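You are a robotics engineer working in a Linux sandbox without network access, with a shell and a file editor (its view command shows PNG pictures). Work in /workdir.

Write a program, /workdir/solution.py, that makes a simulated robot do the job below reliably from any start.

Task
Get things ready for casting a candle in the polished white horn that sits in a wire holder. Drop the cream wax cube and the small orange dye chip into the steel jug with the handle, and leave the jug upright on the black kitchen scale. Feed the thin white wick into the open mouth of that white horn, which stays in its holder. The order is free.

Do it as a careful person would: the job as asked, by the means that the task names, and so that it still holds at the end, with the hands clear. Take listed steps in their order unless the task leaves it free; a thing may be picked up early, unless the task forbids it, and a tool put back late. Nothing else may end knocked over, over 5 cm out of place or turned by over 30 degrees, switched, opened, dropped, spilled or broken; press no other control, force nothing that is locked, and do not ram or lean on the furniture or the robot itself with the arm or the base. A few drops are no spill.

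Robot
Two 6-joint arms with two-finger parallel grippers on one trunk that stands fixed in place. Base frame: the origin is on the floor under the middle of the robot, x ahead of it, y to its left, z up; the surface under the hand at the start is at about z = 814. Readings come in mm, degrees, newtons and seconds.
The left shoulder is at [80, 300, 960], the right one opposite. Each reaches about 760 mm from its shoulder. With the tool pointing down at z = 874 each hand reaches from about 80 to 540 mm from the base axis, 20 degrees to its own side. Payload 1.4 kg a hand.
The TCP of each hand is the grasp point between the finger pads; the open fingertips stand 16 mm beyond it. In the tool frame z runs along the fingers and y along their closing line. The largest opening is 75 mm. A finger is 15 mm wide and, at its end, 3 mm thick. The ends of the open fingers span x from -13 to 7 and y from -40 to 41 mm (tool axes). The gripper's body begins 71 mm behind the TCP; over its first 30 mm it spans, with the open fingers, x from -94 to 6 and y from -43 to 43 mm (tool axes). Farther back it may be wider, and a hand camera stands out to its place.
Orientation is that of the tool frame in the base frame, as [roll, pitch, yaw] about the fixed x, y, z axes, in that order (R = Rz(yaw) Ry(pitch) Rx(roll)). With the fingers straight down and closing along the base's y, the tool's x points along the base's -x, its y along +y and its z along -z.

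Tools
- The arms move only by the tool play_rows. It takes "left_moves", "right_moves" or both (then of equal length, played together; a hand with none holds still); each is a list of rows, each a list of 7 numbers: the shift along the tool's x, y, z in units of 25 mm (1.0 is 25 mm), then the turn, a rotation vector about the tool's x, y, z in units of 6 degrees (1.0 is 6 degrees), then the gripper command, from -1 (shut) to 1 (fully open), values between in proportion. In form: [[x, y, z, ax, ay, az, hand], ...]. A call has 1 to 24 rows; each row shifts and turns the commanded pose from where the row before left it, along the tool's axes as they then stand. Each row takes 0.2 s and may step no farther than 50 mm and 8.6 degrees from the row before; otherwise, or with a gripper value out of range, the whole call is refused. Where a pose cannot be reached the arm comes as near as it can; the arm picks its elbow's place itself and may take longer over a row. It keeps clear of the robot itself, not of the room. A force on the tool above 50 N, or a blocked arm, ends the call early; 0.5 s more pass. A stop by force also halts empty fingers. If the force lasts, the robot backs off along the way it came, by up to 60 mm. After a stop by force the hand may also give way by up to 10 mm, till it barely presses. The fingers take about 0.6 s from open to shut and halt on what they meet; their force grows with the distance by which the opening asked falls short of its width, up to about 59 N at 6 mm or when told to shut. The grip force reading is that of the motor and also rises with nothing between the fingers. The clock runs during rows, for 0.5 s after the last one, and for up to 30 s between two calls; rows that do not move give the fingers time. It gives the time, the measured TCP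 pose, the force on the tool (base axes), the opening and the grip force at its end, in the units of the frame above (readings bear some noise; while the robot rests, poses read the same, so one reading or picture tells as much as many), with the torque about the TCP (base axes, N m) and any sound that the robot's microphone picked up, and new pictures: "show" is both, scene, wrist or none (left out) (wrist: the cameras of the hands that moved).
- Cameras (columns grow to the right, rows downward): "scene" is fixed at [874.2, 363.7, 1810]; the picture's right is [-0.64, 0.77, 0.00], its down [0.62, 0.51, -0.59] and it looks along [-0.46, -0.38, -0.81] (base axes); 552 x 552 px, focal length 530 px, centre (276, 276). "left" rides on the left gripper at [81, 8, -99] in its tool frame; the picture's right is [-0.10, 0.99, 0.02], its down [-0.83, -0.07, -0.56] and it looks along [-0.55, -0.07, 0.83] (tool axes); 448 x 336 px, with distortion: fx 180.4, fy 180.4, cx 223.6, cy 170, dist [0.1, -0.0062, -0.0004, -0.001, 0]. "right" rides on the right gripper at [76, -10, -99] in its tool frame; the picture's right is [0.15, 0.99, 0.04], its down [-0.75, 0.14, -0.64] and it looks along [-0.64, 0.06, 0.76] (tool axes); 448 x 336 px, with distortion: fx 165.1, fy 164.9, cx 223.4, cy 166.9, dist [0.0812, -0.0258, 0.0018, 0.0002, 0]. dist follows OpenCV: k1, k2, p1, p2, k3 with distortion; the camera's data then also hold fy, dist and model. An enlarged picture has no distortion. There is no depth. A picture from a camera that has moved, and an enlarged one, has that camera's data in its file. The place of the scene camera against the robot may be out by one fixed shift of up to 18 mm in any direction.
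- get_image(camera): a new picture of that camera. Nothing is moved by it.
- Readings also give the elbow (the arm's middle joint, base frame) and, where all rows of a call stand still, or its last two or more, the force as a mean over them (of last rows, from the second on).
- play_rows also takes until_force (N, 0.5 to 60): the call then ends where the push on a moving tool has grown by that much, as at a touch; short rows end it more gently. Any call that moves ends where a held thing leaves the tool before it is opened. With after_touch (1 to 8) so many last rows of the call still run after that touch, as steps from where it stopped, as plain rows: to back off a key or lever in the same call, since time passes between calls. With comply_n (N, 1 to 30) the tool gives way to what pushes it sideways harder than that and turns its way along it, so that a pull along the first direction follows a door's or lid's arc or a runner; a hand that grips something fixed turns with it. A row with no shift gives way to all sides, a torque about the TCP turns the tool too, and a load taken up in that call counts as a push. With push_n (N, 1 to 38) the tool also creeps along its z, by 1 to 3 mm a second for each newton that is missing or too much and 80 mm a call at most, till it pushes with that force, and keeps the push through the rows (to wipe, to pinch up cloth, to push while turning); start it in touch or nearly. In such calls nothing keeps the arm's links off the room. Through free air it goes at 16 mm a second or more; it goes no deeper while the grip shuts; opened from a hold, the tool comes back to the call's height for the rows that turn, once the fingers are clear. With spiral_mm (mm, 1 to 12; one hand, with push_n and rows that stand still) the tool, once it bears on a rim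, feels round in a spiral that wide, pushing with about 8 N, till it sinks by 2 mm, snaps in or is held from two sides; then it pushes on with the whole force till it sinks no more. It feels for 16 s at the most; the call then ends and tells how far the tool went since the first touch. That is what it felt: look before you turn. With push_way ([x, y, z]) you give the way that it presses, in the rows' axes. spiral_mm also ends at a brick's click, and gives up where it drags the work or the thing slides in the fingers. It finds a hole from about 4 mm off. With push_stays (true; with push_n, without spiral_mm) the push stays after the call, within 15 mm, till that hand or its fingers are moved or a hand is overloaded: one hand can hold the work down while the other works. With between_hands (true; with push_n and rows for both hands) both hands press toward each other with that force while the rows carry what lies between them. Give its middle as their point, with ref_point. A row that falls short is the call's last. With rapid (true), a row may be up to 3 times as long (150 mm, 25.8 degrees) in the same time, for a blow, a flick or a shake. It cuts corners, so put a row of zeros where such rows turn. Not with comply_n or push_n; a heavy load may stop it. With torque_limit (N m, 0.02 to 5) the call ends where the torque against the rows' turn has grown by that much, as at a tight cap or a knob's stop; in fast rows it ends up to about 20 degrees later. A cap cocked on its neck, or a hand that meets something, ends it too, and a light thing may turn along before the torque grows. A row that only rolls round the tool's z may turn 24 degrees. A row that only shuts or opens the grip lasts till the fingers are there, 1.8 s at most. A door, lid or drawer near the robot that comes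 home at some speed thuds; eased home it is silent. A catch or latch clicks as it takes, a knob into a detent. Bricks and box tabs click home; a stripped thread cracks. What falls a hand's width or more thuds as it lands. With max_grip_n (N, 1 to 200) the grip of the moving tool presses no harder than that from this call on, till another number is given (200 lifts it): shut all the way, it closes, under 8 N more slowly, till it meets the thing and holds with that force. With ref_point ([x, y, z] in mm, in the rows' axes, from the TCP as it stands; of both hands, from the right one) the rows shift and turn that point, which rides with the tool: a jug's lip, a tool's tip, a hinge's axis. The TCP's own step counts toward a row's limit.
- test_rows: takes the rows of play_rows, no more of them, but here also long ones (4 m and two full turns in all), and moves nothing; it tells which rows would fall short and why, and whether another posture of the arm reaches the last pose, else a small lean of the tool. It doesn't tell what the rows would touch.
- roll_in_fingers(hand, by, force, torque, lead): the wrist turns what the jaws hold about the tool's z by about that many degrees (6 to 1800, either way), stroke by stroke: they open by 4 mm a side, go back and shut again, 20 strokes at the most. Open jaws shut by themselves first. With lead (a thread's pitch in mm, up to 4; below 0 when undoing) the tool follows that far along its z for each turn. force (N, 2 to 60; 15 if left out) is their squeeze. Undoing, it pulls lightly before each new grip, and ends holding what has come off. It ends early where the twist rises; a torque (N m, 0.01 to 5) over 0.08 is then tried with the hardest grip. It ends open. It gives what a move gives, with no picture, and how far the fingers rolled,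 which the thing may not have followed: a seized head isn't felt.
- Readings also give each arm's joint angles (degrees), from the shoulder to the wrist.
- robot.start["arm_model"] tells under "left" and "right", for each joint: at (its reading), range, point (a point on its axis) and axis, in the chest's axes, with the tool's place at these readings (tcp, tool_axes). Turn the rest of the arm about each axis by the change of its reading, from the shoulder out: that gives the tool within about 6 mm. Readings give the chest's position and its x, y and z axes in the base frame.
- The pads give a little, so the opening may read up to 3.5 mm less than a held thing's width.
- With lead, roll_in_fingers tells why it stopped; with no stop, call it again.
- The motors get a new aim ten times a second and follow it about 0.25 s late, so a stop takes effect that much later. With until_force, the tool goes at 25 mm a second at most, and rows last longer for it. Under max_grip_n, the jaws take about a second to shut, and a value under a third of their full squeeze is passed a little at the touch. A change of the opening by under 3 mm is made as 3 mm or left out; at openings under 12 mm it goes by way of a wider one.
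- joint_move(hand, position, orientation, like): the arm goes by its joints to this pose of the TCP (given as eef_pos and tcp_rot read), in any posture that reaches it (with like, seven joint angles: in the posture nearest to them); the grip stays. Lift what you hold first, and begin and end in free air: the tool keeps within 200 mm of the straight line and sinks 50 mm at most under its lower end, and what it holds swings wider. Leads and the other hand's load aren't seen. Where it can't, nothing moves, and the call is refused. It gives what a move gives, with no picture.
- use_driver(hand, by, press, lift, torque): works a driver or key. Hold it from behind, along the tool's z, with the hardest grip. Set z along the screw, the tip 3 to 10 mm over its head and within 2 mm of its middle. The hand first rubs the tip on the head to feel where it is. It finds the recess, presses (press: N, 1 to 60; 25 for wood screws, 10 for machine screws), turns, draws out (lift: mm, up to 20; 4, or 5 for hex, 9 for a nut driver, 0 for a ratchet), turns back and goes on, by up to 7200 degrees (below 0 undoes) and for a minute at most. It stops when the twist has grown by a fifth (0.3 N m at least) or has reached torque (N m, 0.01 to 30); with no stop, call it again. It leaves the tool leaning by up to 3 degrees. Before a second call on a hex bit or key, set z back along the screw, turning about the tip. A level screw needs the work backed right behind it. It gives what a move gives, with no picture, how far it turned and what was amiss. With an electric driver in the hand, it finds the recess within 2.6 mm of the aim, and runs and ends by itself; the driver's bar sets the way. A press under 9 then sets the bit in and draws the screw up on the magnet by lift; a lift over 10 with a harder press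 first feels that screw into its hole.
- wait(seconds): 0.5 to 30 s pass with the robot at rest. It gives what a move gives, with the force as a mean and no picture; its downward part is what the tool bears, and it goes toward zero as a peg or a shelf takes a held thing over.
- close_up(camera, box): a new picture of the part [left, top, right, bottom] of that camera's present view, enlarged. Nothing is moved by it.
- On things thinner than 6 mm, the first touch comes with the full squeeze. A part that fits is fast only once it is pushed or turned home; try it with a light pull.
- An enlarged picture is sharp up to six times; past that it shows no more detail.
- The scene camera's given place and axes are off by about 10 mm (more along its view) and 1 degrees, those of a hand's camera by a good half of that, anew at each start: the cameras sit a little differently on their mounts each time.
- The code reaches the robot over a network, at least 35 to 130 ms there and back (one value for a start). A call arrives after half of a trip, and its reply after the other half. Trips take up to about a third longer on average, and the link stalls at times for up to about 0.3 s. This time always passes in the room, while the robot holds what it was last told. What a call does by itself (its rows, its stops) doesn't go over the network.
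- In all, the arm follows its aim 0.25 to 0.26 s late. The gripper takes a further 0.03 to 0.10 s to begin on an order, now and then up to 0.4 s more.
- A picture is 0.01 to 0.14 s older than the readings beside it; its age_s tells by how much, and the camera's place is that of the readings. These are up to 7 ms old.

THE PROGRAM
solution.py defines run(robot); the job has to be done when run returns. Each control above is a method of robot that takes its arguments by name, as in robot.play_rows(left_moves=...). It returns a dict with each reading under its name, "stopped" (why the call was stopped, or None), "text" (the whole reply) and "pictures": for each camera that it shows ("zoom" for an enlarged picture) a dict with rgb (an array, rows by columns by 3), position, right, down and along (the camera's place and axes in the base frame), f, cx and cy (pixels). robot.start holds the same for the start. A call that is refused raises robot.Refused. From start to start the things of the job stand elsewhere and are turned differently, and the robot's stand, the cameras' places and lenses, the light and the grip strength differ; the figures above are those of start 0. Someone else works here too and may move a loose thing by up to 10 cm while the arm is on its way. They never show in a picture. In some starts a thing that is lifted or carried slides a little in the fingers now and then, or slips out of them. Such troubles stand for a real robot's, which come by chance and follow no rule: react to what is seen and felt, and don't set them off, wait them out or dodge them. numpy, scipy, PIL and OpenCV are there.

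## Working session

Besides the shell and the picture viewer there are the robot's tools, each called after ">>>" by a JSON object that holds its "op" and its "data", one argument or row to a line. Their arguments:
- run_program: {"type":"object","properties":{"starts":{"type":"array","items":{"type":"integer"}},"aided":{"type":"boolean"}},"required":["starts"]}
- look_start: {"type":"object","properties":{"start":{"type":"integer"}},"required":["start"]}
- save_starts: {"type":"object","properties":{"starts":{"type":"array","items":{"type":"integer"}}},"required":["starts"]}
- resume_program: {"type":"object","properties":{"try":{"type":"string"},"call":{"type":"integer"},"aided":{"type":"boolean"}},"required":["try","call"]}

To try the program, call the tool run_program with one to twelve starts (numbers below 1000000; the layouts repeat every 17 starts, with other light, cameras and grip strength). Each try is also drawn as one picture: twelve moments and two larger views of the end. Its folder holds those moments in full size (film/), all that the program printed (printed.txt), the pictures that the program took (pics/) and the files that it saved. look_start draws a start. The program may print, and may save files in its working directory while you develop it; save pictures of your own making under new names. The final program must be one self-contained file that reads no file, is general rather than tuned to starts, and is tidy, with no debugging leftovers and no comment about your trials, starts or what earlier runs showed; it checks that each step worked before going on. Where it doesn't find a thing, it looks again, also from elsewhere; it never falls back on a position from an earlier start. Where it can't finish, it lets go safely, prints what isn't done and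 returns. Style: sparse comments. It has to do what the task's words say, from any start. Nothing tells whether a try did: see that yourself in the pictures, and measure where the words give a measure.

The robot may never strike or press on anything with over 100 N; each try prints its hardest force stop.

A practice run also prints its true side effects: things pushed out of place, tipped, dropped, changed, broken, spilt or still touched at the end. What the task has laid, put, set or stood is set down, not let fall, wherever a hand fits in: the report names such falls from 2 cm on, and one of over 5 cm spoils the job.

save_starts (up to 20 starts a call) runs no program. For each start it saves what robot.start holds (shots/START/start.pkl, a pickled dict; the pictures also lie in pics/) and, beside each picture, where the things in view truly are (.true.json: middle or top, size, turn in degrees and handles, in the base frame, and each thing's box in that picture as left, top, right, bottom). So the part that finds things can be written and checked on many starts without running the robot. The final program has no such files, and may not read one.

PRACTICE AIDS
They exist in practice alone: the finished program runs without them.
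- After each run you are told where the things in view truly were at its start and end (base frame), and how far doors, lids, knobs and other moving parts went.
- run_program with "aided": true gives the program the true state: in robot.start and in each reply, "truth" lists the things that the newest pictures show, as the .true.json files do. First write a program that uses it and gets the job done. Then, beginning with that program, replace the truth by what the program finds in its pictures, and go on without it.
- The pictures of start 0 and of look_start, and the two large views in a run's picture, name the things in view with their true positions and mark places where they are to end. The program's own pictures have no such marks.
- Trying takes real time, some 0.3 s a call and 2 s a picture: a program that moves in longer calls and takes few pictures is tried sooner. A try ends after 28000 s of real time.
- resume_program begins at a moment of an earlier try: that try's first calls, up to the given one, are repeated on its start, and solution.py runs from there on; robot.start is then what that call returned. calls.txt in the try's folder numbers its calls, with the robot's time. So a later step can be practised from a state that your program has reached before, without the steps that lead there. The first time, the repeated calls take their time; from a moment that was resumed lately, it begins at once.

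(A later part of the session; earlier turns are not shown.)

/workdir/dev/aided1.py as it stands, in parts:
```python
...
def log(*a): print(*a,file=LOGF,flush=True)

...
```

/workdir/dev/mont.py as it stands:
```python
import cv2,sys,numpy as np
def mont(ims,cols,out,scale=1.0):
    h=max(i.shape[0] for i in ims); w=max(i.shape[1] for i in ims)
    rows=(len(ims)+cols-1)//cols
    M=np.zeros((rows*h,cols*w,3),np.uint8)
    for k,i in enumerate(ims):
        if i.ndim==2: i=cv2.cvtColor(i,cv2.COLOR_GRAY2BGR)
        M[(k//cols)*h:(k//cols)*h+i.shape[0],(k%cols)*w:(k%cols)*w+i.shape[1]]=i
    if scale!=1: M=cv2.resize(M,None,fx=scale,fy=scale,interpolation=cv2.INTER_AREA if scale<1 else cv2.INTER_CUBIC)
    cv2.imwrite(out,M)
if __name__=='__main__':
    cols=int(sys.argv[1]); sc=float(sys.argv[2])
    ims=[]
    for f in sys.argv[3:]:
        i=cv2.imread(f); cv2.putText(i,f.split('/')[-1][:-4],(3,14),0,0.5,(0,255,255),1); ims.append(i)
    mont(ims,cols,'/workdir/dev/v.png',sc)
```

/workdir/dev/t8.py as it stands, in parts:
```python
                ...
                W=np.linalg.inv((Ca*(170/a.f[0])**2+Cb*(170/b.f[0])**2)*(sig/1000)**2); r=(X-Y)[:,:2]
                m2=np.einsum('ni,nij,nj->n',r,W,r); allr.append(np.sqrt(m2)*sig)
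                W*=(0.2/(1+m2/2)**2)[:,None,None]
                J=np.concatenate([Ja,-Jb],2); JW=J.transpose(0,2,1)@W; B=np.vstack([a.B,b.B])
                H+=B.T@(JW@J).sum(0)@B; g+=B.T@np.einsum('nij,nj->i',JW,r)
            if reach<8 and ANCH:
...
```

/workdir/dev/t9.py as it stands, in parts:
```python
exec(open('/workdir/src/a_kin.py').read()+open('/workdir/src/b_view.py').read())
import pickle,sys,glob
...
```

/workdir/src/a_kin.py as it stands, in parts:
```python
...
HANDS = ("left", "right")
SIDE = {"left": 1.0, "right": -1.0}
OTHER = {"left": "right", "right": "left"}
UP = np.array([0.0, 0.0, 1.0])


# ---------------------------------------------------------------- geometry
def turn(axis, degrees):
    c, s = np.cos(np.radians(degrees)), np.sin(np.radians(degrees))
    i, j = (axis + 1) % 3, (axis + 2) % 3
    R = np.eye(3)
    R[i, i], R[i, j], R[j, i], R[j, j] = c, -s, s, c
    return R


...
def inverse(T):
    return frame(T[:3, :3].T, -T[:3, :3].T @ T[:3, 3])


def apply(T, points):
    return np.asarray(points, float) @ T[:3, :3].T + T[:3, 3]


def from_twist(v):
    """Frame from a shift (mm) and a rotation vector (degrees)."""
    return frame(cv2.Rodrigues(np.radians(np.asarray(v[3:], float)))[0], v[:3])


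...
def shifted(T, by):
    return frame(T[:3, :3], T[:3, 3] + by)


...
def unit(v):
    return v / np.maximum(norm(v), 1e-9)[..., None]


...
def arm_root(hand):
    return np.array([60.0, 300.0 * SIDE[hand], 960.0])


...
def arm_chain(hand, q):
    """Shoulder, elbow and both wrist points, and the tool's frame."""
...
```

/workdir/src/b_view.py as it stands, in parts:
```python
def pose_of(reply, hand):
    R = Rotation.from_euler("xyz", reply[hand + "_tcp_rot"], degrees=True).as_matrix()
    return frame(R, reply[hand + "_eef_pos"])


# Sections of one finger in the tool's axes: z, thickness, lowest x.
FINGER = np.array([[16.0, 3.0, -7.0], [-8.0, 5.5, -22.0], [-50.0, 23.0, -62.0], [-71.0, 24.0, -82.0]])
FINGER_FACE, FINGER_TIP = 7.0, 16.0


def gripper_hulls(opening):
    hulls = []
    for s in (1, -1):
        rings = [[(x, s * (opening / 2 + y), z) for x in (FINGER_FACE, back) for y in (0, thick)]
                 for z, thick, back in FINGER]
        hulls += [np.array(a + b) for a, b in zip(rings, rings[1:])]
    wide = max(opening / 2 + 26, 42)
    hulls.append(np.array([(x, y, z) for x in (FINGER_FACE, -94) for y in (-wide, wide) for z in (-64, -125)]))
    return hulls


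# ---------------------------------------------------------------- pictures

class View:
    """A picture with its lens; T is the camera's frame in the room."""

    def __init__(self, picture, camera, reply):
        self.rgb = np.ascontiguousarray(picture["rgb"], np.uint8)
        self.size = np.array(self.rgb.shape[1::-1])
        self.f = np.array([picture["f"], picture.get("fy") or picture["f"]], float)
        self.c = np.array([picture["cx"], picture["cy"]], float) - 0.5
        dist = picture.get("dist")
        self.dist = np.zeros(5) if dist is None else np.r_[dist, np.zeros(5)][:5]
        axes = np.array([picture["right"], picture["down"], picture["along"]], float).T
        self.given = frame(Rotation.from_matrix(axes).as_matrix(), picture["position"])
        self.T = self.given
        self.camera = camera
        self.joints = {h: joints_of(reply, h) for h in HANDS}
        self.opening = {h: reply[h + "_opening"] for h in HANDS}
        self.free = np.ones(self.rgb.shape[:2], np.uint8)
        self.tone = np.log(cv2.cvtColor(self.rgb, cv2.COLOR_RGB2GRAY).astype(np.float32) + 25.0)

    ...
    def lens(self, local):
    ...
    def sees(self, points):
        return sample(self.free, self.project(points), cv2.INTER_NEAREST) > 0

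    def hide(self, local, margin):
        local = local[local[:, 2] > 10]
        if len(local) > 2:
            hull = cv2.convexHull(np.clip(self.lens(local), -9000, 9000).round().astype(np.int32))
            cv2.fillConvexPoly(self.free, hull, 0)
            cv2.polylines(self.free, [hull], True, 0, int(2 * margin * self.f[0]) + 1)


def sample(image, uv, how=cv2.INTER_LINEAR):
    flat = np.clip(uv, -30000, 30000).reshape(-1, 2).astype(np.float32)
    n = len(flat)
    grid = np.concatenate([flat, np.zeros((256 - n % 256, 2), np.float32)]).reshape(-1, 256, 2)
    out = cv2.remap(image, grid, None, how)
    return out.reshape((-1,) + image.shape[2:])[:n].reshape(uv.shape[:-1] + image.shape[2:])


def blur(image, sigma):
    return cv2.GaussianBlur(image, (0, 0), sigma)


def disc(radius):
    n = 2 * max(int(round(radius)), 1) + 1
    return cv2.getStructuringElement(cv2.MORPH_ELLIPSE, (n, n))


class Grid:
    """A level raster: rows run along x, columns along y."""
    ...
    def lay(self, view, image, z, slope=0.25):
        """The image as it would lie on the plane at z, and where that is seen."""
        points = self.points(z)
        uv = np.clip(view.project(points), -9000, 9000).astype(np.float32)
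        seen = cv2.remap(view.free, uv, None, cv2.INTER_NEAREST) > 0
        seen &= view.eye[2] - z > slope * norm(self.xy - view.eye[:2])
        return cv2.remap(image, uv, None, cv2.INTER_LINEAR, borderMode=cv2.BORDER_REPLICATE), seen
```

View /workdir/dev/v.png

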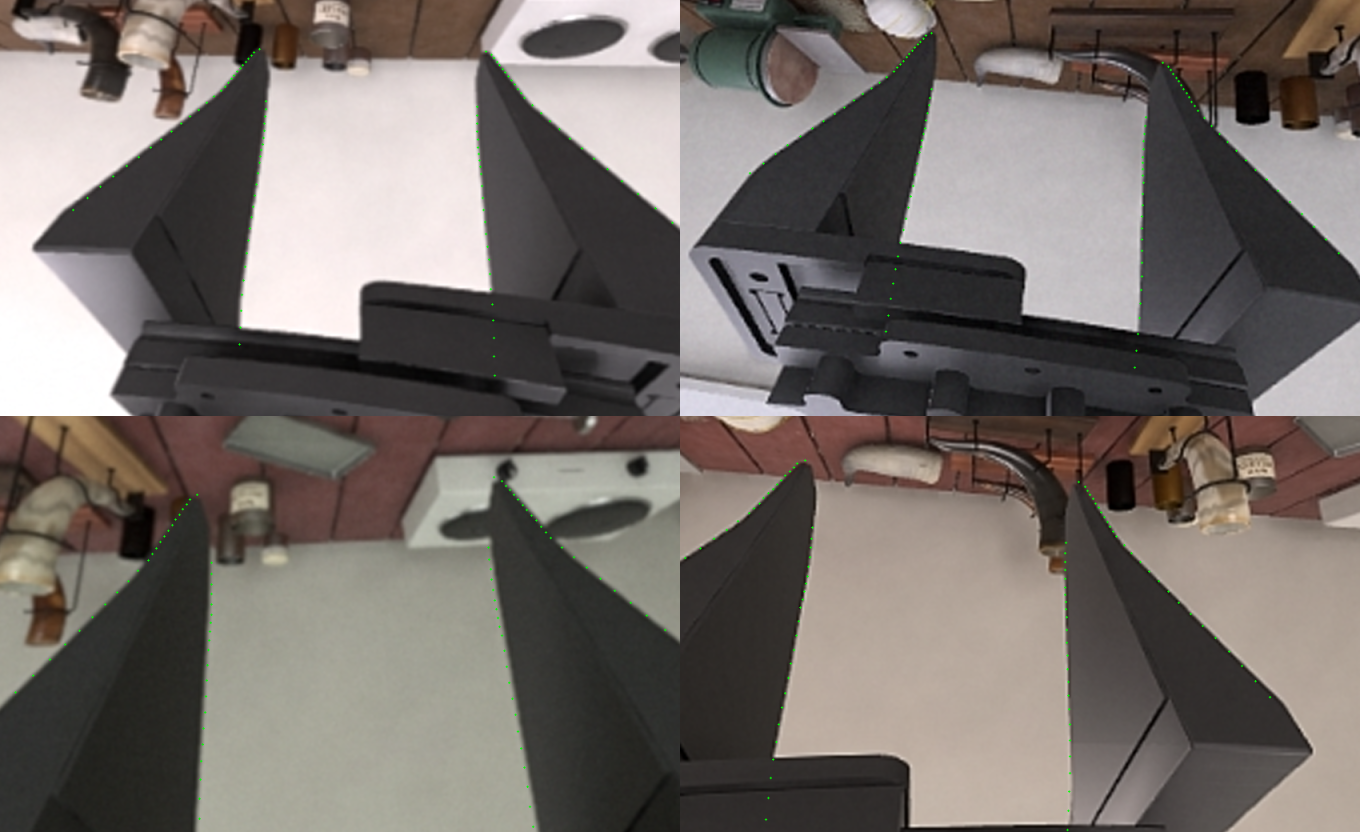

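```bash
cd /workdir; python3 - <<'E'
s=open('src/b_view.py').read()
a=s.index('# Sections of one finger'); b=s.index('def gripper_hulls')
s=s[:a]+'''# Sections of one finger in the tool's axes: z, thickness, lowest x.
FINGER = np.array([[12.5, 1.6, -7.0], [4.5, 3.3, -13.0], [-3.5, 4.7, -19.5], [-11.5, 6.0, -24.0],
                   [-21.5, 9.7, -31.0], [-45.5, 19.9, -48.0], [-55.5, 23.1, -62.0], [-71.0, 23.5, -82.0]])
FINGER_FACE, FINGER_TIP, WIDEST = 7.5, 16.0, 75.0


'''+s[b:]
open('src/b_view.py','w').write(s)
E
cat >> src/b_view.py <<'E'


def slopes(image, sigma, floor):
    """Gradient with its size evened out, so that faint and strong edges count alike."""
    smooth = blur(image, sigma)
    g = np.dstack([cv2.Sobel(smooth, -1, 1, 0), cv2.Sobel(smooth, -1, 0, 1)]) / 8
    return g / np.sqrt(blur((g * g).sum(2), 3 * sigma) + floor ** 2)[..., None]


def lattice(*axes):
    return np.stack(np.meshgrid(*axes, indexing="ij"), -1).reshape(-1, len(axes))


def span(half, step):
    n = int(round(half / step))
    return np.arange(-n, n + 1) * float(step)


def across(v):
    return unit(np.stack([-v[..., 1], v[..., 0]], -1))


def like_wood(rgb, wood):
    """Where a picture has the table's colour, in light, sheen or soft shade."""
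    c = blur(rgb.astype(np.float32), 0.8)
    grey, tint = c.mean(2), wood - wood.mean()
    c -= grey[..., None]
    share = c @ (tint / (tint @ tint)).astype(np.float32)
    off = np.sqrt(np.maximum((c * c).sum(2) / (tint @ tint) - share ** 2, 0))
    light = grey / wood.mean()
    return ((share > 0.42 * np.clip(light, 0.6, 1.15)) & (share < 1.7) & (off < 0.1 + 0.3 * share)
            & (light > 0.5) & (light < 1.75))
E
cat > src/c_calib.py <<'E'


# ---------------------------------------------------------------- where the cameras and fingers really are

def joint_axes(hand, q):
    points, T = arm_chain(hand, q)
    R = turn(2, q[0])
    axes = np.array([UP, R[:, 1], R[:, 1], R[:, 1], (R @ turn(1, q[1:4].sum()))[:, 0], T[:3, 2]])
    return axes, np.vstack([arm_root(hand), points, points[3]]), T


def droop(hand, q):
    """Degrees by which the wrist bends under the gripper's weight."""
    axes, pivots, T = joint_axes(hand, q)
    lever = np.cross(pivots[4] + 70 * T[:3, 2] - pivots, -UP)
    return (axes * lever).sum(1) * np.array([0, 0, 0.0004, 0.0014, 0.0010, 0])


def finger_outline(opening):
    """Points on the fingers' outline, each with a neighbour that has the finger on its left."""
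    z = np.r_[np.arange(10.5, -12, -2.0), np.arange(-12, -55, -3.0)]
    points, nexts = [], []
    for s in (1, -1):
        def outer(z):
            return np.c_[z * 0 + FINGER_FACE, s * (opening / 2 + np.interp(-z, -FINGER[:, 0], FINGER[:, 1])), z]

        def inner(z):
            return np.c_[np.interp(-z, -FINGER[:, 0], FINGER[:, 2]), z * 0 + s * opening / 2, z]

        tip = np.tile([FINGER_FACE, s * (opening / 2 + 0.7), FINGER[0, 0]], (8, 1))
        points += [outer(z), inner(z[2:-4]), tip]
        nexts += [outer(z + 0.5 * s), inner(z[2:-4] - 0.5 * s), tip - [0, 1, 0]]
    return np.vstack(points), np.vstack(nexts)


def mount_shift(views, mount):
    """How far a hand's camera sits from its given place, by the outline of the open fingers."""
    points, nexts = finger_outline(views[0].opening[views[0].camera])
    edges = np.mean([slopes(v.tone, 0.9, 0.02) for v in views], 0)

    def project(p):
        return views[0].lens(apply(inverse(mount), p))

    normal, shift = across(project(nexts) - project(points)), np.zeros(3)
    for half, step, image in ((18, 2, blur(edges, 1.5)), (2.4, 0.6, edges), (0.6, 0.15, edges)):
        tries = shift + lattice(*[span(half, step)] * 3)
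        fit = (sample(image, project(points - tries[:, None]), cv2.INTER_CUBIC) * normal).sum((1, 2))
        shift = tries[fit.argmax()]
    return shift


class Stance:
    """The pictures that one camera took from one place."""

    def __init__(self, view, slot):
        self.camera, self.slot, self.views = view.camera, slot, []
        self.q = view.joints.get(view.camera)
        self.T = view.given
        self.sheet = None


class Sheet:
    """The pattern of the table top from one stance, as seen from above."""

    def __init__(self, stance, grid, z, half):
        self.grid, self.z, self.half, self.T = grid, z, half, stance.T
        self.image = np.zeros(grid.shape, np.float32)
        self.blur = np.full(grid.shape, np.inf, np.float32)
        wood = np.zeros(grid.shape, np.float32)
        for view in sorted(stance.views, key=lambda v: v.f[0]):
            tone, seen = grid.lay(view, np.dstack([view.tone, view.wood.astype(np.float32)]), z, 0.38)
            self.image[seen] = np.clip(blur(tone[..., 0], 1.0) - blur(tone[..., 0], 4.0), -0.2, 0.2)[seen]
            self.blur[seen] = max(170.0 / view.f[0], 0.4)
            wood[seen] = tone[..., 1][seen]
        box = (2 * half + 1,) * 2
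        self.usable = cv2.erode(np.isfinite(self.blur).astype(np.uint8), np.ones(box), borderValue=0) > 0
        self.usable &= cv2.blur(wood, box) > 0.55
        corner = cv2.cornerMinEigenVal(self.image, half + 1) * self.usable
        peaks = (corner == cv2.dilate(corner, disc(0.6 * half))) & (corner > 6e-6)
        self.corners = np.argwhere(peaks)[np.argsort(-corner[peaks])][:350]

    def rays(self, cells):
        return unit(apply(inverse(self.T), self.grid.place(cells, self.z)))

    def match(self, other, reach):
        h, found = self.half, []
        for r, c in self.corners[other.usable[tuple(self.corners.T)]][:130]:
            r0, c0 = max(r - reach, h), max(c - reach, h)
            fit = cv2.matchTemplate(other.image[r0 - h:r + h + reach + 1, c0 - h:c + h + reach + 1],
                                    self.image[r - h:r + h + 1, c - h:c + h + 1], cv2.TM_CCOEFF_NORMED)
            _, best, _, (j, i) = cv2.minMaxLoc(fit)
            s = fit[i - 1:i + 2, j - 1:j + 2]
            if best < 0.68 or s.shape != (3, 3) or not other.usable[r0 + i, c0 + j]:
                continue
            mixed = (s[0, 2] + s[2, 0] - s[0, 0] - s[2, 2]) / 4
            curve = np.array([[2 * best - s[1, 0] - s[1, 2], mixed], [mixed, 2 * best - s[0, 1] - s[2, 1]]])
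            if np.linalg.eigvalsh(curve)[0] < 0.015:
                continue
            d = np.linalg.solve(curve, [s[1, 2] - s[1, 0], s[2, 1] - s[0, 1]]) / 2
            if abs(d).max() < 1.2:
                found.append([c, r, c0 + j + d[0], r0 + i + d[1], self.blur[r, c], other.blur[r, c]])
        return np.array(found).reshape(-1, 6)


def plane_terms(eye, points):
    """How points on the table move with the camera and the table's height, and their spread."""
    d = points - eye
    P = np.zeros((len(d), 2, 3))
    P[:, 0, 0] = P[:, 1, 1] = 1
    P[:, :, 2] = -d[:, :2] / d[:, 2:]
    slope = np.concatenate([P, np.radians(np.cross(d[:, None], P)), -P[:, :, 2:]], 2)
    return slope, P @ P.transpose(0, 2, 1) * (d * d).sum(1)[:, None, None]


class Calibration:
    """Joint offsets, camera mounts and the table's height, from the table's pattern in all pictures."""

    BLOCK = {"scene": 1, "left": 7, "right": 19}

    def __init__(self, start):
        self.spread = np.r_[40.0, [15.0] * 3, [1.0] * 3, ([1.2] * 3 + [0.45] * 3 + [1.2, 1.5, 2, 3, 3, 3]) * 2]
        self.x = np.zeros(len(self.spread))
        self.guess = min(start[h + "_eef_pos"][2] for h in HANDS) - 75.0
        self.stances, self.ties, self.mount, self.wood = [], [], {}, {}
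        for hand in HANDS:
            self.mount[hand] = inverse(pose_of(start, hand)) @ View(start["pictures"][hand], hand, start).given
        self.grid = Grid(WORK_LOW, WORK_HIGH, 1.5)

    @property
    def table(self):
        return self.guess + self.x[0]

    def offsets(self, hand, q):
        b = self.BLOCK[hand]
        return self.x[b + 6:b + 12] + droop(hand, q)

    def camera_on_tool(self, hand):
        b = self.BLOCK[hand]
        return from_twist(self.x[b:b + 6]) @ self.mount[hand]

    def add(self, view):
        last = next((s for s in self.stances[::-1] if s.camera == view.camera), None)
        if last is None or (last.q is not None and abs(last.q - view.joints[view.camera]).max() > 0.05):
            last = Stance(view, len(self.x))
            self.stances.append(last)
            self.x, self.spread = np.r_[self.x, np.zeros(6)], np.r_[self.spread, 0.14, 0.07, 0.08, 0.1, 0.2, 0.15]
        last.views.append(view)
        view.stance = last
        self.place(last)
        self.mask(view)

    def mask(self, view):
        view.free[:] = 1
        for hand in HANDS:
            if hand == view.camera:
                for hull in gripper_hulls(view.opening[hand]):
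                    view.hide(apply(inverse(self.camera_on_tool(hand)), hull), 0.012)
                continue
            chain, tool = arm_chain(hand, view.joints[hand] + self.offsets(hand, view.joints[hand]))
            ball = 42 * unit(lattice(*[(-1.0, 0.0, 1.0)] * 3))
            hulls = [np.vstack([a + ball, b + ball]) for a, b in zip(chain, [*chain[1:], apply(tool, [-44, 0, -110])])]
            hulls += [apply(tool, h) for h in gripper_hulls(view.opening[hand]) + [ball / 2 + [88, 0, -110]]]
            for hull in hulls:
                view.hide(apply(inverse(view.T), hull), 0.004)
        spots = Grid((430, -520), (780, 520), 12).points(self.table)
        colours = sample(view.rgb, view.project(spots[view.sees(spots)]), cv2.INTER_NEAREST)
        kind = (view.camera, view.enlarged)
        if len(colours) > 400 or (kind not in self.wood and len(colours)):
            vivid = np.ptp(colours.astype(float), axis=1) / (colours.max(1) + 20.0)
            self.wood[kind] = np.median(colours[vivid >= np.percentile(vivid, 35)], 0)
        view.wood_colour = self.wood.get(kind, next(iter(self.wood.values()), np.array([120.0, 85.0, 70.0])))
        view.wood = like_wood(view.rgb, view.wood_colour)

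    def place(self, stance):
        """Sets a stance's frame and notes how that follows the unknowns."""
        b = self.BLOCK[stance.camera]
        if stance.q is None:
            pivot = stance.T = stance.views[0].given @ from_twist(self.x[b:b + 6])
        else:
            q = stance.q + self.offsets(stance.camera, stance.q) + self.x[stance.slot:stance.slot + 6]
            axes, pivots, pivot = joint_axes(stance.camera, q)
            stance.T = pivot @ self.camera_on_tool(stance.camera)
        R, eye = pivot[:3, :3], stance.T[:3, 3]
        stance.columns = np.r_[0, b:b + 6]
        slope = np.block([[R, np.radians(np.cross(R.T, eye - pivot[:3, 3])).T], [0 * R, R]])
        if stance.q is not None:
            by_joint = np.vstack([np.radians(np.cross(axes, eye - pivots)).T, axes.T])
            slope = np.hstack([slope, by_joint, by_joint])
            stance.columns = np.r_[0, b:b + 12, stance.slot:stance.slot + 6]
        stance.slope = np.zeros((7, len(stance.columns)))
        stance.slope[:6, 1:], stance.slope[6, 0] = slope, 1
        for view in stance.views:
            view.T = stance.T

    def tie(self, a, b, reach):
        m = a.sheet.match(b.sheet, reach)
        if len(m) >= 5 and reach > 8:
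            _, kept = cv2.estimateAffine2D(m[:, :2].copy(), m[:, 2:4].copy(), ransacReprojThreshold=2.5)
            m = m[:0] if kept is None else m[kept.ravel() > 0]
        if len(m) >= 5:
            self.ties.append((a, b, a.sheet.rays(m[:, :2]), b.sheet.rays(m[:, 2:4]), m[:, 4:, None, None] ** 2))

    def adjust(self, noises):
        support = 0.0
        for noise in noises:
            H = np.diag(self.spread ** -2.0)
            for hand in HANDS:
                axes, pivots, T = joint_axes(hand, np.array([-25.0 * SIDE[hand], 40, 70, 55, 0, 0]))
                J, b = np.radians(np.cross(axes, T[:3, 3] - pivots)) / 7.0, self.BLOCK[hand] + 6
                H[b:b + 6, b:b + 6] += J @ J.T
            g, support = H @ self.x, 0.0
            for a, b, rays_a, rays_b, blurs in self.ties:
                hits = []
                for s, rays in ((a, rays_a), (b, rays_b)):
                    d = rays @ s.T[:3, :3].T
                    hits.append(s.T[:3, 3] + d * (self.table - s.T[2, 3]) / np.minimum(d[:, 2:], -0.05))
                (Ja, Ca), (Jb, Cb) = (plane_terms(s.T[:3, 3], np.mean(hits, 0)) for s in (a, b))
                W = np.linalg.inv((Ca * blurs[:, 0] + Cb * blurs[:, 1]) * (noise / 1000) ** 2)
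                r = (hits[0] - hits[1])[:, :2]
                trust = (1 + np.einsum("ni,nij,nj->n", r, W, r) / 3) ** -2
                support += trust.sum()
                J = np.concatenate([Ja @ a.slope, -Jb @ b.slope], 2)
                JW = J.transpose(0, 2, 1) @ (W * 0.3 * trust[:, None, None])
                columns = np.r_[a.columns, b.columns]
                np.add.at(H, np.ix_(columns, columns), np.tensordot(JW, J, ((0, 2), (0, 1))))
                np.add.at(g, columns, np.einsum("nij,nj->i", JW, r))
            self.x = self.x - np.linalg.solve(H, g)
            for stance in self.stances:
                self.place(stance)
        return support

    def tie_all(self, grid, half, reach):
        self.ties = []
        for k, stance in enumerate(self.stances):
            stance.sheet = Sheet(stance, grid, self.table, half)
            for earlier in self.stances[:k]:
                self.tie(stance, earlier, reach)

    def restart(self, x):
        self.x = x
        for stance in self.stances:
            self.place(stance)

    def solve(self):
        views = [v for s in self.stances for v in s.views]
        for hand in HANDS:
            whole = [v for v in views if v.camera == hand and not v.enlarged]
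            self.mount[hand] = shifted(self.mount[hand], mount_shift(whole, self.mount[hand]))
        self.restart(self.x)
        for view in views:
            self.mask(view)
        self.tie_all(Grid(WORK_LOW, WORK_HIGH, 3.5), 10, 30)
        tries = []
        for height in (-50, -25, 0, 25, 50):
            self.restart(np.r_[height, np.zeros(len(self.x) - 1)])
            tries.append((self.adjust((60, 40, 25, 15, 10, 7, 5, 4, 4)), self.x))
        self.restart(max(tries, key=lambda t: t[0])[1])
        self.tie_all(Grid(WORK_LOW, WORK_HIGH, 2.5), 10, 8)
        self.adjust((12, 8, 6, 4, 3, 3))
        for view in views:
            self.mask(view)
        self.tie_all(self.grid, 11, 4)
        return self.adjust((3, 2, 1.5, 1.5, 1.2, 1.2, 1.2, 1.2))

    def register(self, view):
        """Ties a later picture to the earlier ones."""
        stance = view.stance
        stance.sheet = Sheet(stance, self.grid, self.table, 11)
        self.ties = [t for t in self.ties if t[0] is not stance]
        others = [s for s in self.stances if s.sheet and s is not stance]
        for other in others[:11] + others[11:][-3:]:
            self.tie(stance, other, 7)
        self.adjust((10, 5, 2.5, 1.5, 1.2, 1.2))
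E
python3 - <<'E'
s=open('/workdir/src/a_kin.py').read()
s=s.replace('UP = np.array([0.0, 0.0, 1.0])\n','UP = np.array([0.0, 0.0, 1.0])\nWORK_LOW, WORK_HIGH = (220.0, -680.0), (920.0, 680.0)\n')
open('/workdir/src/a_kin.py','w').write(s)
s=open('/workdir/src/b_view.py').read()
s=s.replace('def __init__(self, picture, camera, reply):','def __init__(self, picture, camera, reply, enlarged=False):').replace('self.camera = camera\n','self.camera, self.enlarged = camera, enlarged\n')
open('/workdir/src/b_view.py','w').write(s)
E
cat > dev/lib.py <<'E'
import os
os.environ['OPENBLAS_NUM_THREADS']='1'
import glob,pickle,sys,time,itertools
for _f in sorted(glob.glob('/workdir/src/*.py')): exec(compile(open(_f).read(),_f,'exec'))
sys.path.insert(0,'/workdir/dev')
from mont import mont
cv2.setNumThreads(1)
np.set_printoptions(precision=1,suppress=True,linewidth=220)
def runs(pats): return [r for p in pats for r in sorted(glob.glob('/workdir/runs/'+p),key=lambda s:(s.split('_start')[0],int(s.split('start')[-1])))]
def load(run): return pickle.load(open(run+'/log.pkl','rb'))
def mkview(p):
    v=View(p,p['cam'],p['now'],bool(p['box'])); v.tag=p['tag']; v.truth=p.get('truth'); return v
def bgr(v): return v.rgb[...,::-1].copy()
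def dots(im,uv,c=(0,255,0),r=1):
    for u in np.reshape(uv,(-1,2)): cv2.circle(im,tuple(np.clip(u*8,-9e4,9e4).round().astype(int)),int(r*8),c,-1,cv2.LINE_AA,3)
def upright(v,im): return cv2.resize(im,(336,336),interpolation=cv2.INTER_AREA) if v.camera=='scene' else im[::-1,::-1].copy()
E
cat > dev/t10.py <<'E'
exec(open('/workdir/dev/lib.py').read())
def chip_err(v,cal):
    t=v.truth['dye chip']; P=np.array(t['centre']); P[2]+=cal.table-t['foot_top_z'][0]
    if not v.sees(P): return None
    G=Grid(P-25,P+25,.5); o,s=G.lay(v,v.rgb,P[2]); o=o.astype(float); r=(o[...,0]-o[...,1])/(o.sum(2)+60)
    m=r>(r.max()+np.median(r))/2
    if r.max()-np.median(r)<0.08: return None
    xy=G.xy[m]; return (xy.min(0)+xy.max(0))/2-P[:2]
for run in runs(sys.argv[1:]):
    L=load(run); st=dict(L[0]['now'],pictures={p['cam']:p for p in L[:3]})
    t0=time.time(); cal=Calibration(st); V=[mkview(p) for p in L[:25]]
    for v in V: cal.add(v)
    sup=cal.solve(); t1=time.time()
    zt=L[24]['truth']['wax cube']['foot_top_z'][0]
    E=np.array([e for v in V[3:] if v.enlarged and (e:=chip_err(v,cal)) is not None])
    print(run[-7:],f'{t1-t0:.0f}s sup {sup:.0f} dz {cal.table-zt:.1f} chip',np.median(E,0),'sc',cal.x[1:7],'L',cal.x[13:19],'R',cal.x[25:31],'mnt',cal.x[7:10],cal.x[19:22])
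    pickle.dump((cal,V),open(run+'/cal.pkl','wb'))
    o=''
    for p in L:
        if p['tag'] in('dye chip_pre','dye chip_pre2'):
            v=mkview(p); cal.add(v)
            if v.enlarged:
                e=chip_err(v,cal); T0=v.T; cal.register(v); o+=f" {e}->{chip_err(v,cal)} moved {v.eye-T0[:3,3]} n {sum(len(t[2]) for t in cal.ties if t[0] is v.stance)}"
    print('     ',o,f'{time.time()-t1:.1f}s')
E
ls -ld runs/005_start0; (python3 dev/t10.py '004*' '005_start[0-4]' > /tmp/a.txt 2>&1 & python3 dev/t10.py '005_start[5-9]' '005_start1?' > /tmp/b.txt 2>&1; wait); cat /tmp/a.txt /tmp/b.txt
```

```text
drwxr-xr-x 4 agent agent 4096 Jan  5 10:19 runs/005_start0
_start7 5s sup 697 dz -1.5 chip [ 4.  16.8] sc [34.6 -8.4 13.7  0.1 -2.4 -1. ] L [ 1.5  1.3 -1.8  2.9 -1.4  2.1] R [ 1.1 -0.1 -0.2 -4.1 -2.8 -2.7] mnt [-0.6  0.2  1.3] [-0.2 -0.2 -0.7]
       [ 4.8 15. ]->[ 3.8 16.2] moved [ 0.   1.3 -0.6] n 179 [ 2.2 15.2]->[ 4.2 15.5] moved [0.6 0.5 0.9] n 152 0.8s
start13 5s sup 602 dz -3.1 chip [14.5 -8. ] sc [-16.2  26.5  -6.2  -0.2   1.4   1. ] L [-1.3  0.5 -0.9 -3.9 -0.5 -0.4] R [-1.6  0.9 -0.9 -0.8 -1.3 -4.1] mnt [ 0.1 -0.8 -0.8] [-0.6 -0.4  1.1]
       [ 15. -10.]->[14.8 -9.2] moved [-0.3 -0.5 -0.8] n 181 [14.8 -9.5]->[14.2 -9.2] moved [-0.4 -0.2 -0.4] n 119 0.9s
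_start0 5s sup 727 dz 1.4 chip [2.8 0.1] sc [-9.5  7.   6.  -0.1 -0.5 -0.4] L [-0.1 -0.  -0.3 -0.5 -0.5 -0.6] R [-1.1  0.4 -0.9  0.5 -3.  -1.2] mnt [-0.3  0.1  0. ] [ 0.4 -0.5 -0.1]
       [ 2.8 -2.2]->[ 2.5 -0.8] moved [-1.   0.6 -0.4] n 240 [ 2.  -2.2]->[ 2.5 -0.8] moved [0.2 0.7 0.1] n 149 0.7s
_start1 4s sup 549 dz 2.6 chip [-6.5  8.8] sc [14.7  2.3 21.4 -1.3 -0.6 -0.7] L [ 1.9  0.8 -1.2  5.2  1.4  1.3] R [ 1.4  0.6 -1.4  0.8  0.4 -4. ] mnt [-0.7  0.7  1. ] [ 0.1 -0.5 -1. ]
       [0.  3.8]->[-1.5  7.2] moved [ 0.3  2.2 -0.9] n 127 None->None moved [-0.1  0.5  0.1] n 0 [1.5 5.8]->[0.5 8.2] moved [-0.7  1.4  0.4] n 163 None->None moved [-0.  0.  0.] n 0 [1.5 7.8]->[0.2 8.8] moved [-0.5  0.5  0.1] n 121 None->None moved [-0.  0. -0.] n 0 [-1.2  8. ]->[-1.5  8.5] moved [-0.6  1.5  1.4] n 211 [ 1.5 11.5]->[0.  9.8] moved [-0.4 -0.8 -1. ] n 17 2.4s
_start2 4s sup 416 dz -2.3 chip [ 5.8 -7.8] sc [-4.  -6.9  7.2  0.2  1.   0.6] L [-1.2 -0.5  0.7 -4.   0.5 -1.8] R [-2.5  0.6 -0.4  1.6 -2.8  2.5] mnt [ 0.8  0.3 -0.9] [ 0.4 -0.6  0.6]
       [ 8.8 -9.8]->[ 5.2 -9.5] moved [-2.1 -0.7 -0.8] n 135 [  7.2 -10. ]->[  5.5 -10. ] moved [-1.2 -0.3 -0.4] n 90 0.7s
_start3 4s sup 778 dz -1.1 chip [10.5 17.8] sc [41.6 -1.7 14.8  0.4 -1.6 -2.2] L [ 2.2  0.9 -1.   2.5 -2.   0.7] R [ 2.6 -0.8  0.7 -6.1 -0.3  2.5] mnt [-0.2  0.2  1.1] [ 0.5  0.2 -1.1]
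       [11. 13.]->[11.5 16.2] moved [ 0.3  2.4 -0.6] n 109 [10.2 14. ]->None moved [0.7 1.7 0.2] n 103 0.6s
_start4 4s sup 467 dz -1.9 chip [ -1.5 -16.2] sc [-30.3   0.9  -1.    0.2   2.    1.8] L [-2.1  0.6 -1.4 -2.   0.5 -0.1] R [-2.4  1.4 -1.4  4.8  1.2 -2.5] mnt [ 0.4 -0.4 -1.4] [-0.5  0.2  1.6]
       [  0.2 -16.8]->[ -2.5 -16.8] moved [-0.9 -1.2 -1.9] n 112 [  1.  -17.8]->[ -1.5 -17. ] moved [-0.4  0.4 -1.2] n 57 0.6s
_start5 5s sup 631 dz -1.7 chip [-12.6   9.6] sc [17.9 -6.6  3.4  0.6 -1.2 -0.3] L [ 1.3  0.9 -0.1  4.2 -1.  -2. ] R [ 0.4  0.3 -0.2 -0.3 -1.6  3.1] mnt [-0.2 -0.2  0.1] [ 0.5 -0.3 -0.3]
       [-14.2   9.5]->[-12.8   9.8] moved [0.3 0.4 2.1] n 473 [-15.2   9.5]->[-12.5  10.5] moved [1.4 1.1 1.5] n 197 1.0s
_start6 5s sup 498 dz -2.0 chip [13.  -8.4] sc [ -9.   20.2 -14.6   0.3   1.    0.9] L [-1.5  1.  -1.8 -2.4 -1.9  0.4] R [-0.4  0.7 -1.  -0.6  1.6 -1.8] mnt [-0.3 -1.2 -0.2] [-0.7  0.8  0.1]
       [ 9.2 -7.5]->[11.8 -5. ] moved [ 1.4  1.6 -0.1] n 75 [12. -8.]->[11.8 -7.8] moved [ 0.2 -0.5 -0.3] n 97 0.7s
_start8 4s sup 410 dz -3.5 chip [-0.8  3.8] sc [16.6 10.6 -3.9 -0.1  0.1 -0.7] L [ 1.   0.8 -0.9  3.2 -0.   1.5] R [ 0.2  0.8 -1.2  1.3 -0.6 -4.9] mnt [-1.   0.1  0.6] [-0.4  0.2 -0. ]
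       [1.2 2.2]->[-1.5  2. ] moved [-0.8 -1.6 -1.1] n 86 [ 1.  -1.5]->[-0.5  0.5] moved [ 0.8  0.3 -1.2] n 56 0.6s
_start9 3s sup 284 dz 0.9 chip [ 3.9 -0.2] sc [0. 0. 0. 0. 0. 0.] L [ 0.2 -0.2 -0.1 -1.7  2.2  4. ] R [-0.8  0.4 -0.8  0.3 -1.6 -0.1] mnt [-0.  -0.2 -0.2] [-0.   0.2 -0. ]
       [2.8 1.2]->[ 2.5 -0.2] moved [-0.6 -1.4  0.3] n 90 [1.5 0.2]->[ 2.  -0.2] moved [ 0.  -0.6  0.6] n 49 0.5s
start10 4s sup 511 dz -2.9 chip [10. -1.] sc [-12.1  21.6  -3.    0.7   1.6   0.4] L [-0.2  0.1 -0.1 -2.7 -0.8 -0.4] R [-1.1  0.1  0.1 -1.8 -1.6  0. ] mnt [-0.4 -1.  -0.5] [-0.6 -0.1  0.8]
       [12.  -1.5]->[10.2 -1.8] moved [-1.  -0.8 -0.3] n 200 [12.  -2.5]->[10.5 -2.2] moved [-0.8 -0.1 -0.7] n 109 0.6s
start11 5s sup 635 dz 2.0 chip [-7.  -0.8] sc [-8.6 -7.8 16.3  0.7  0.  -0.9] L [ 0.7  0.2 -0.   1.6  1.8 -1.1] R [-0.1 -0.2  0.1  1.2  0.   3.1] mnt [ 0.2 -0.1 -0.3] [ 0.3 -0.2 -0.2]
       [ -8.2 -11. ]->[-7.5 -8.8] moved [-0.5  0.6  0.6] n 210 None->None moved [0.2 0.5 0. ] n 53 0.8s
start15 5s sup 864 dz 0.3 chip [4.  3.4] sc [18.6  1.2  3.9 -0.6 -0.5  0.2] L [ 0.8  1.  -1.6  2.  -0.3  0.4] R [ 0.6  1.1 -2.   0.3  0.7 -0.2] mnt [-0.4  0.3  0.5] [ 0.3 -0.4 -0.3]
       [4.  2.8]->[2.5 3.8] moved [-0.6 -0.3 -1.1] n 321 [4. 3.]->[2.8 3.5] moved [-0.2  0.3 -0.8] n 141 0.8s
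```

```bash
cd /workdir && ls && ls src dev runs shots && wc -l src/*.py dev/*.py
```

```text
dev
pics
runs
shots
solution.py
src
start0
dev:
aided1.py
ba_003_start0.pkl
ba_003_start5.pkl
ba_003_start9.pkl
collect1.py
lib.py
m0.png
m1.png
m2.png
m3.png
m4.png
mont.py
summ.py
t1.py
t10.py
t2.py
t3.py
t4.py
t5.py
t6.py
t7.py
t8.py
t9.py
tags.py
v.png

runs:
002_start0
003_start0
003_start5
003_start9
004_start13
004_start7
005_start0
005_start1
005_start10
005_start11
005_start15
005_start2
005_start3
005_start4
005_start5
005_start6
005_start8
005_start9

shots:
0
1
10
11
12
13
14
15
16
17
18
19
2
3
4
5
6
7
8
9

src:
a_kin.py
b_view.py
c_calib.py
  127 src/a_kin.py
  165 src/b_view.py
  273 src/c_calib.py
  193 dev/aided1.py
   62 dev/collect1.py
   16 dev/lib.py
   16 dev/mont.py
   13 dev/summ.py
   21 dev/t1.py
   24 dev/t10.py
    8 dev/t2.py
   33 dev/t3.py
   18 dev/t4.py
   19 dev/t5.py
   89 dev/t6.py
   18 dev/t7.py
   90 dev/t8.py
   58 dev/t9.py
   11 dev/tags.py
 1254 total
```

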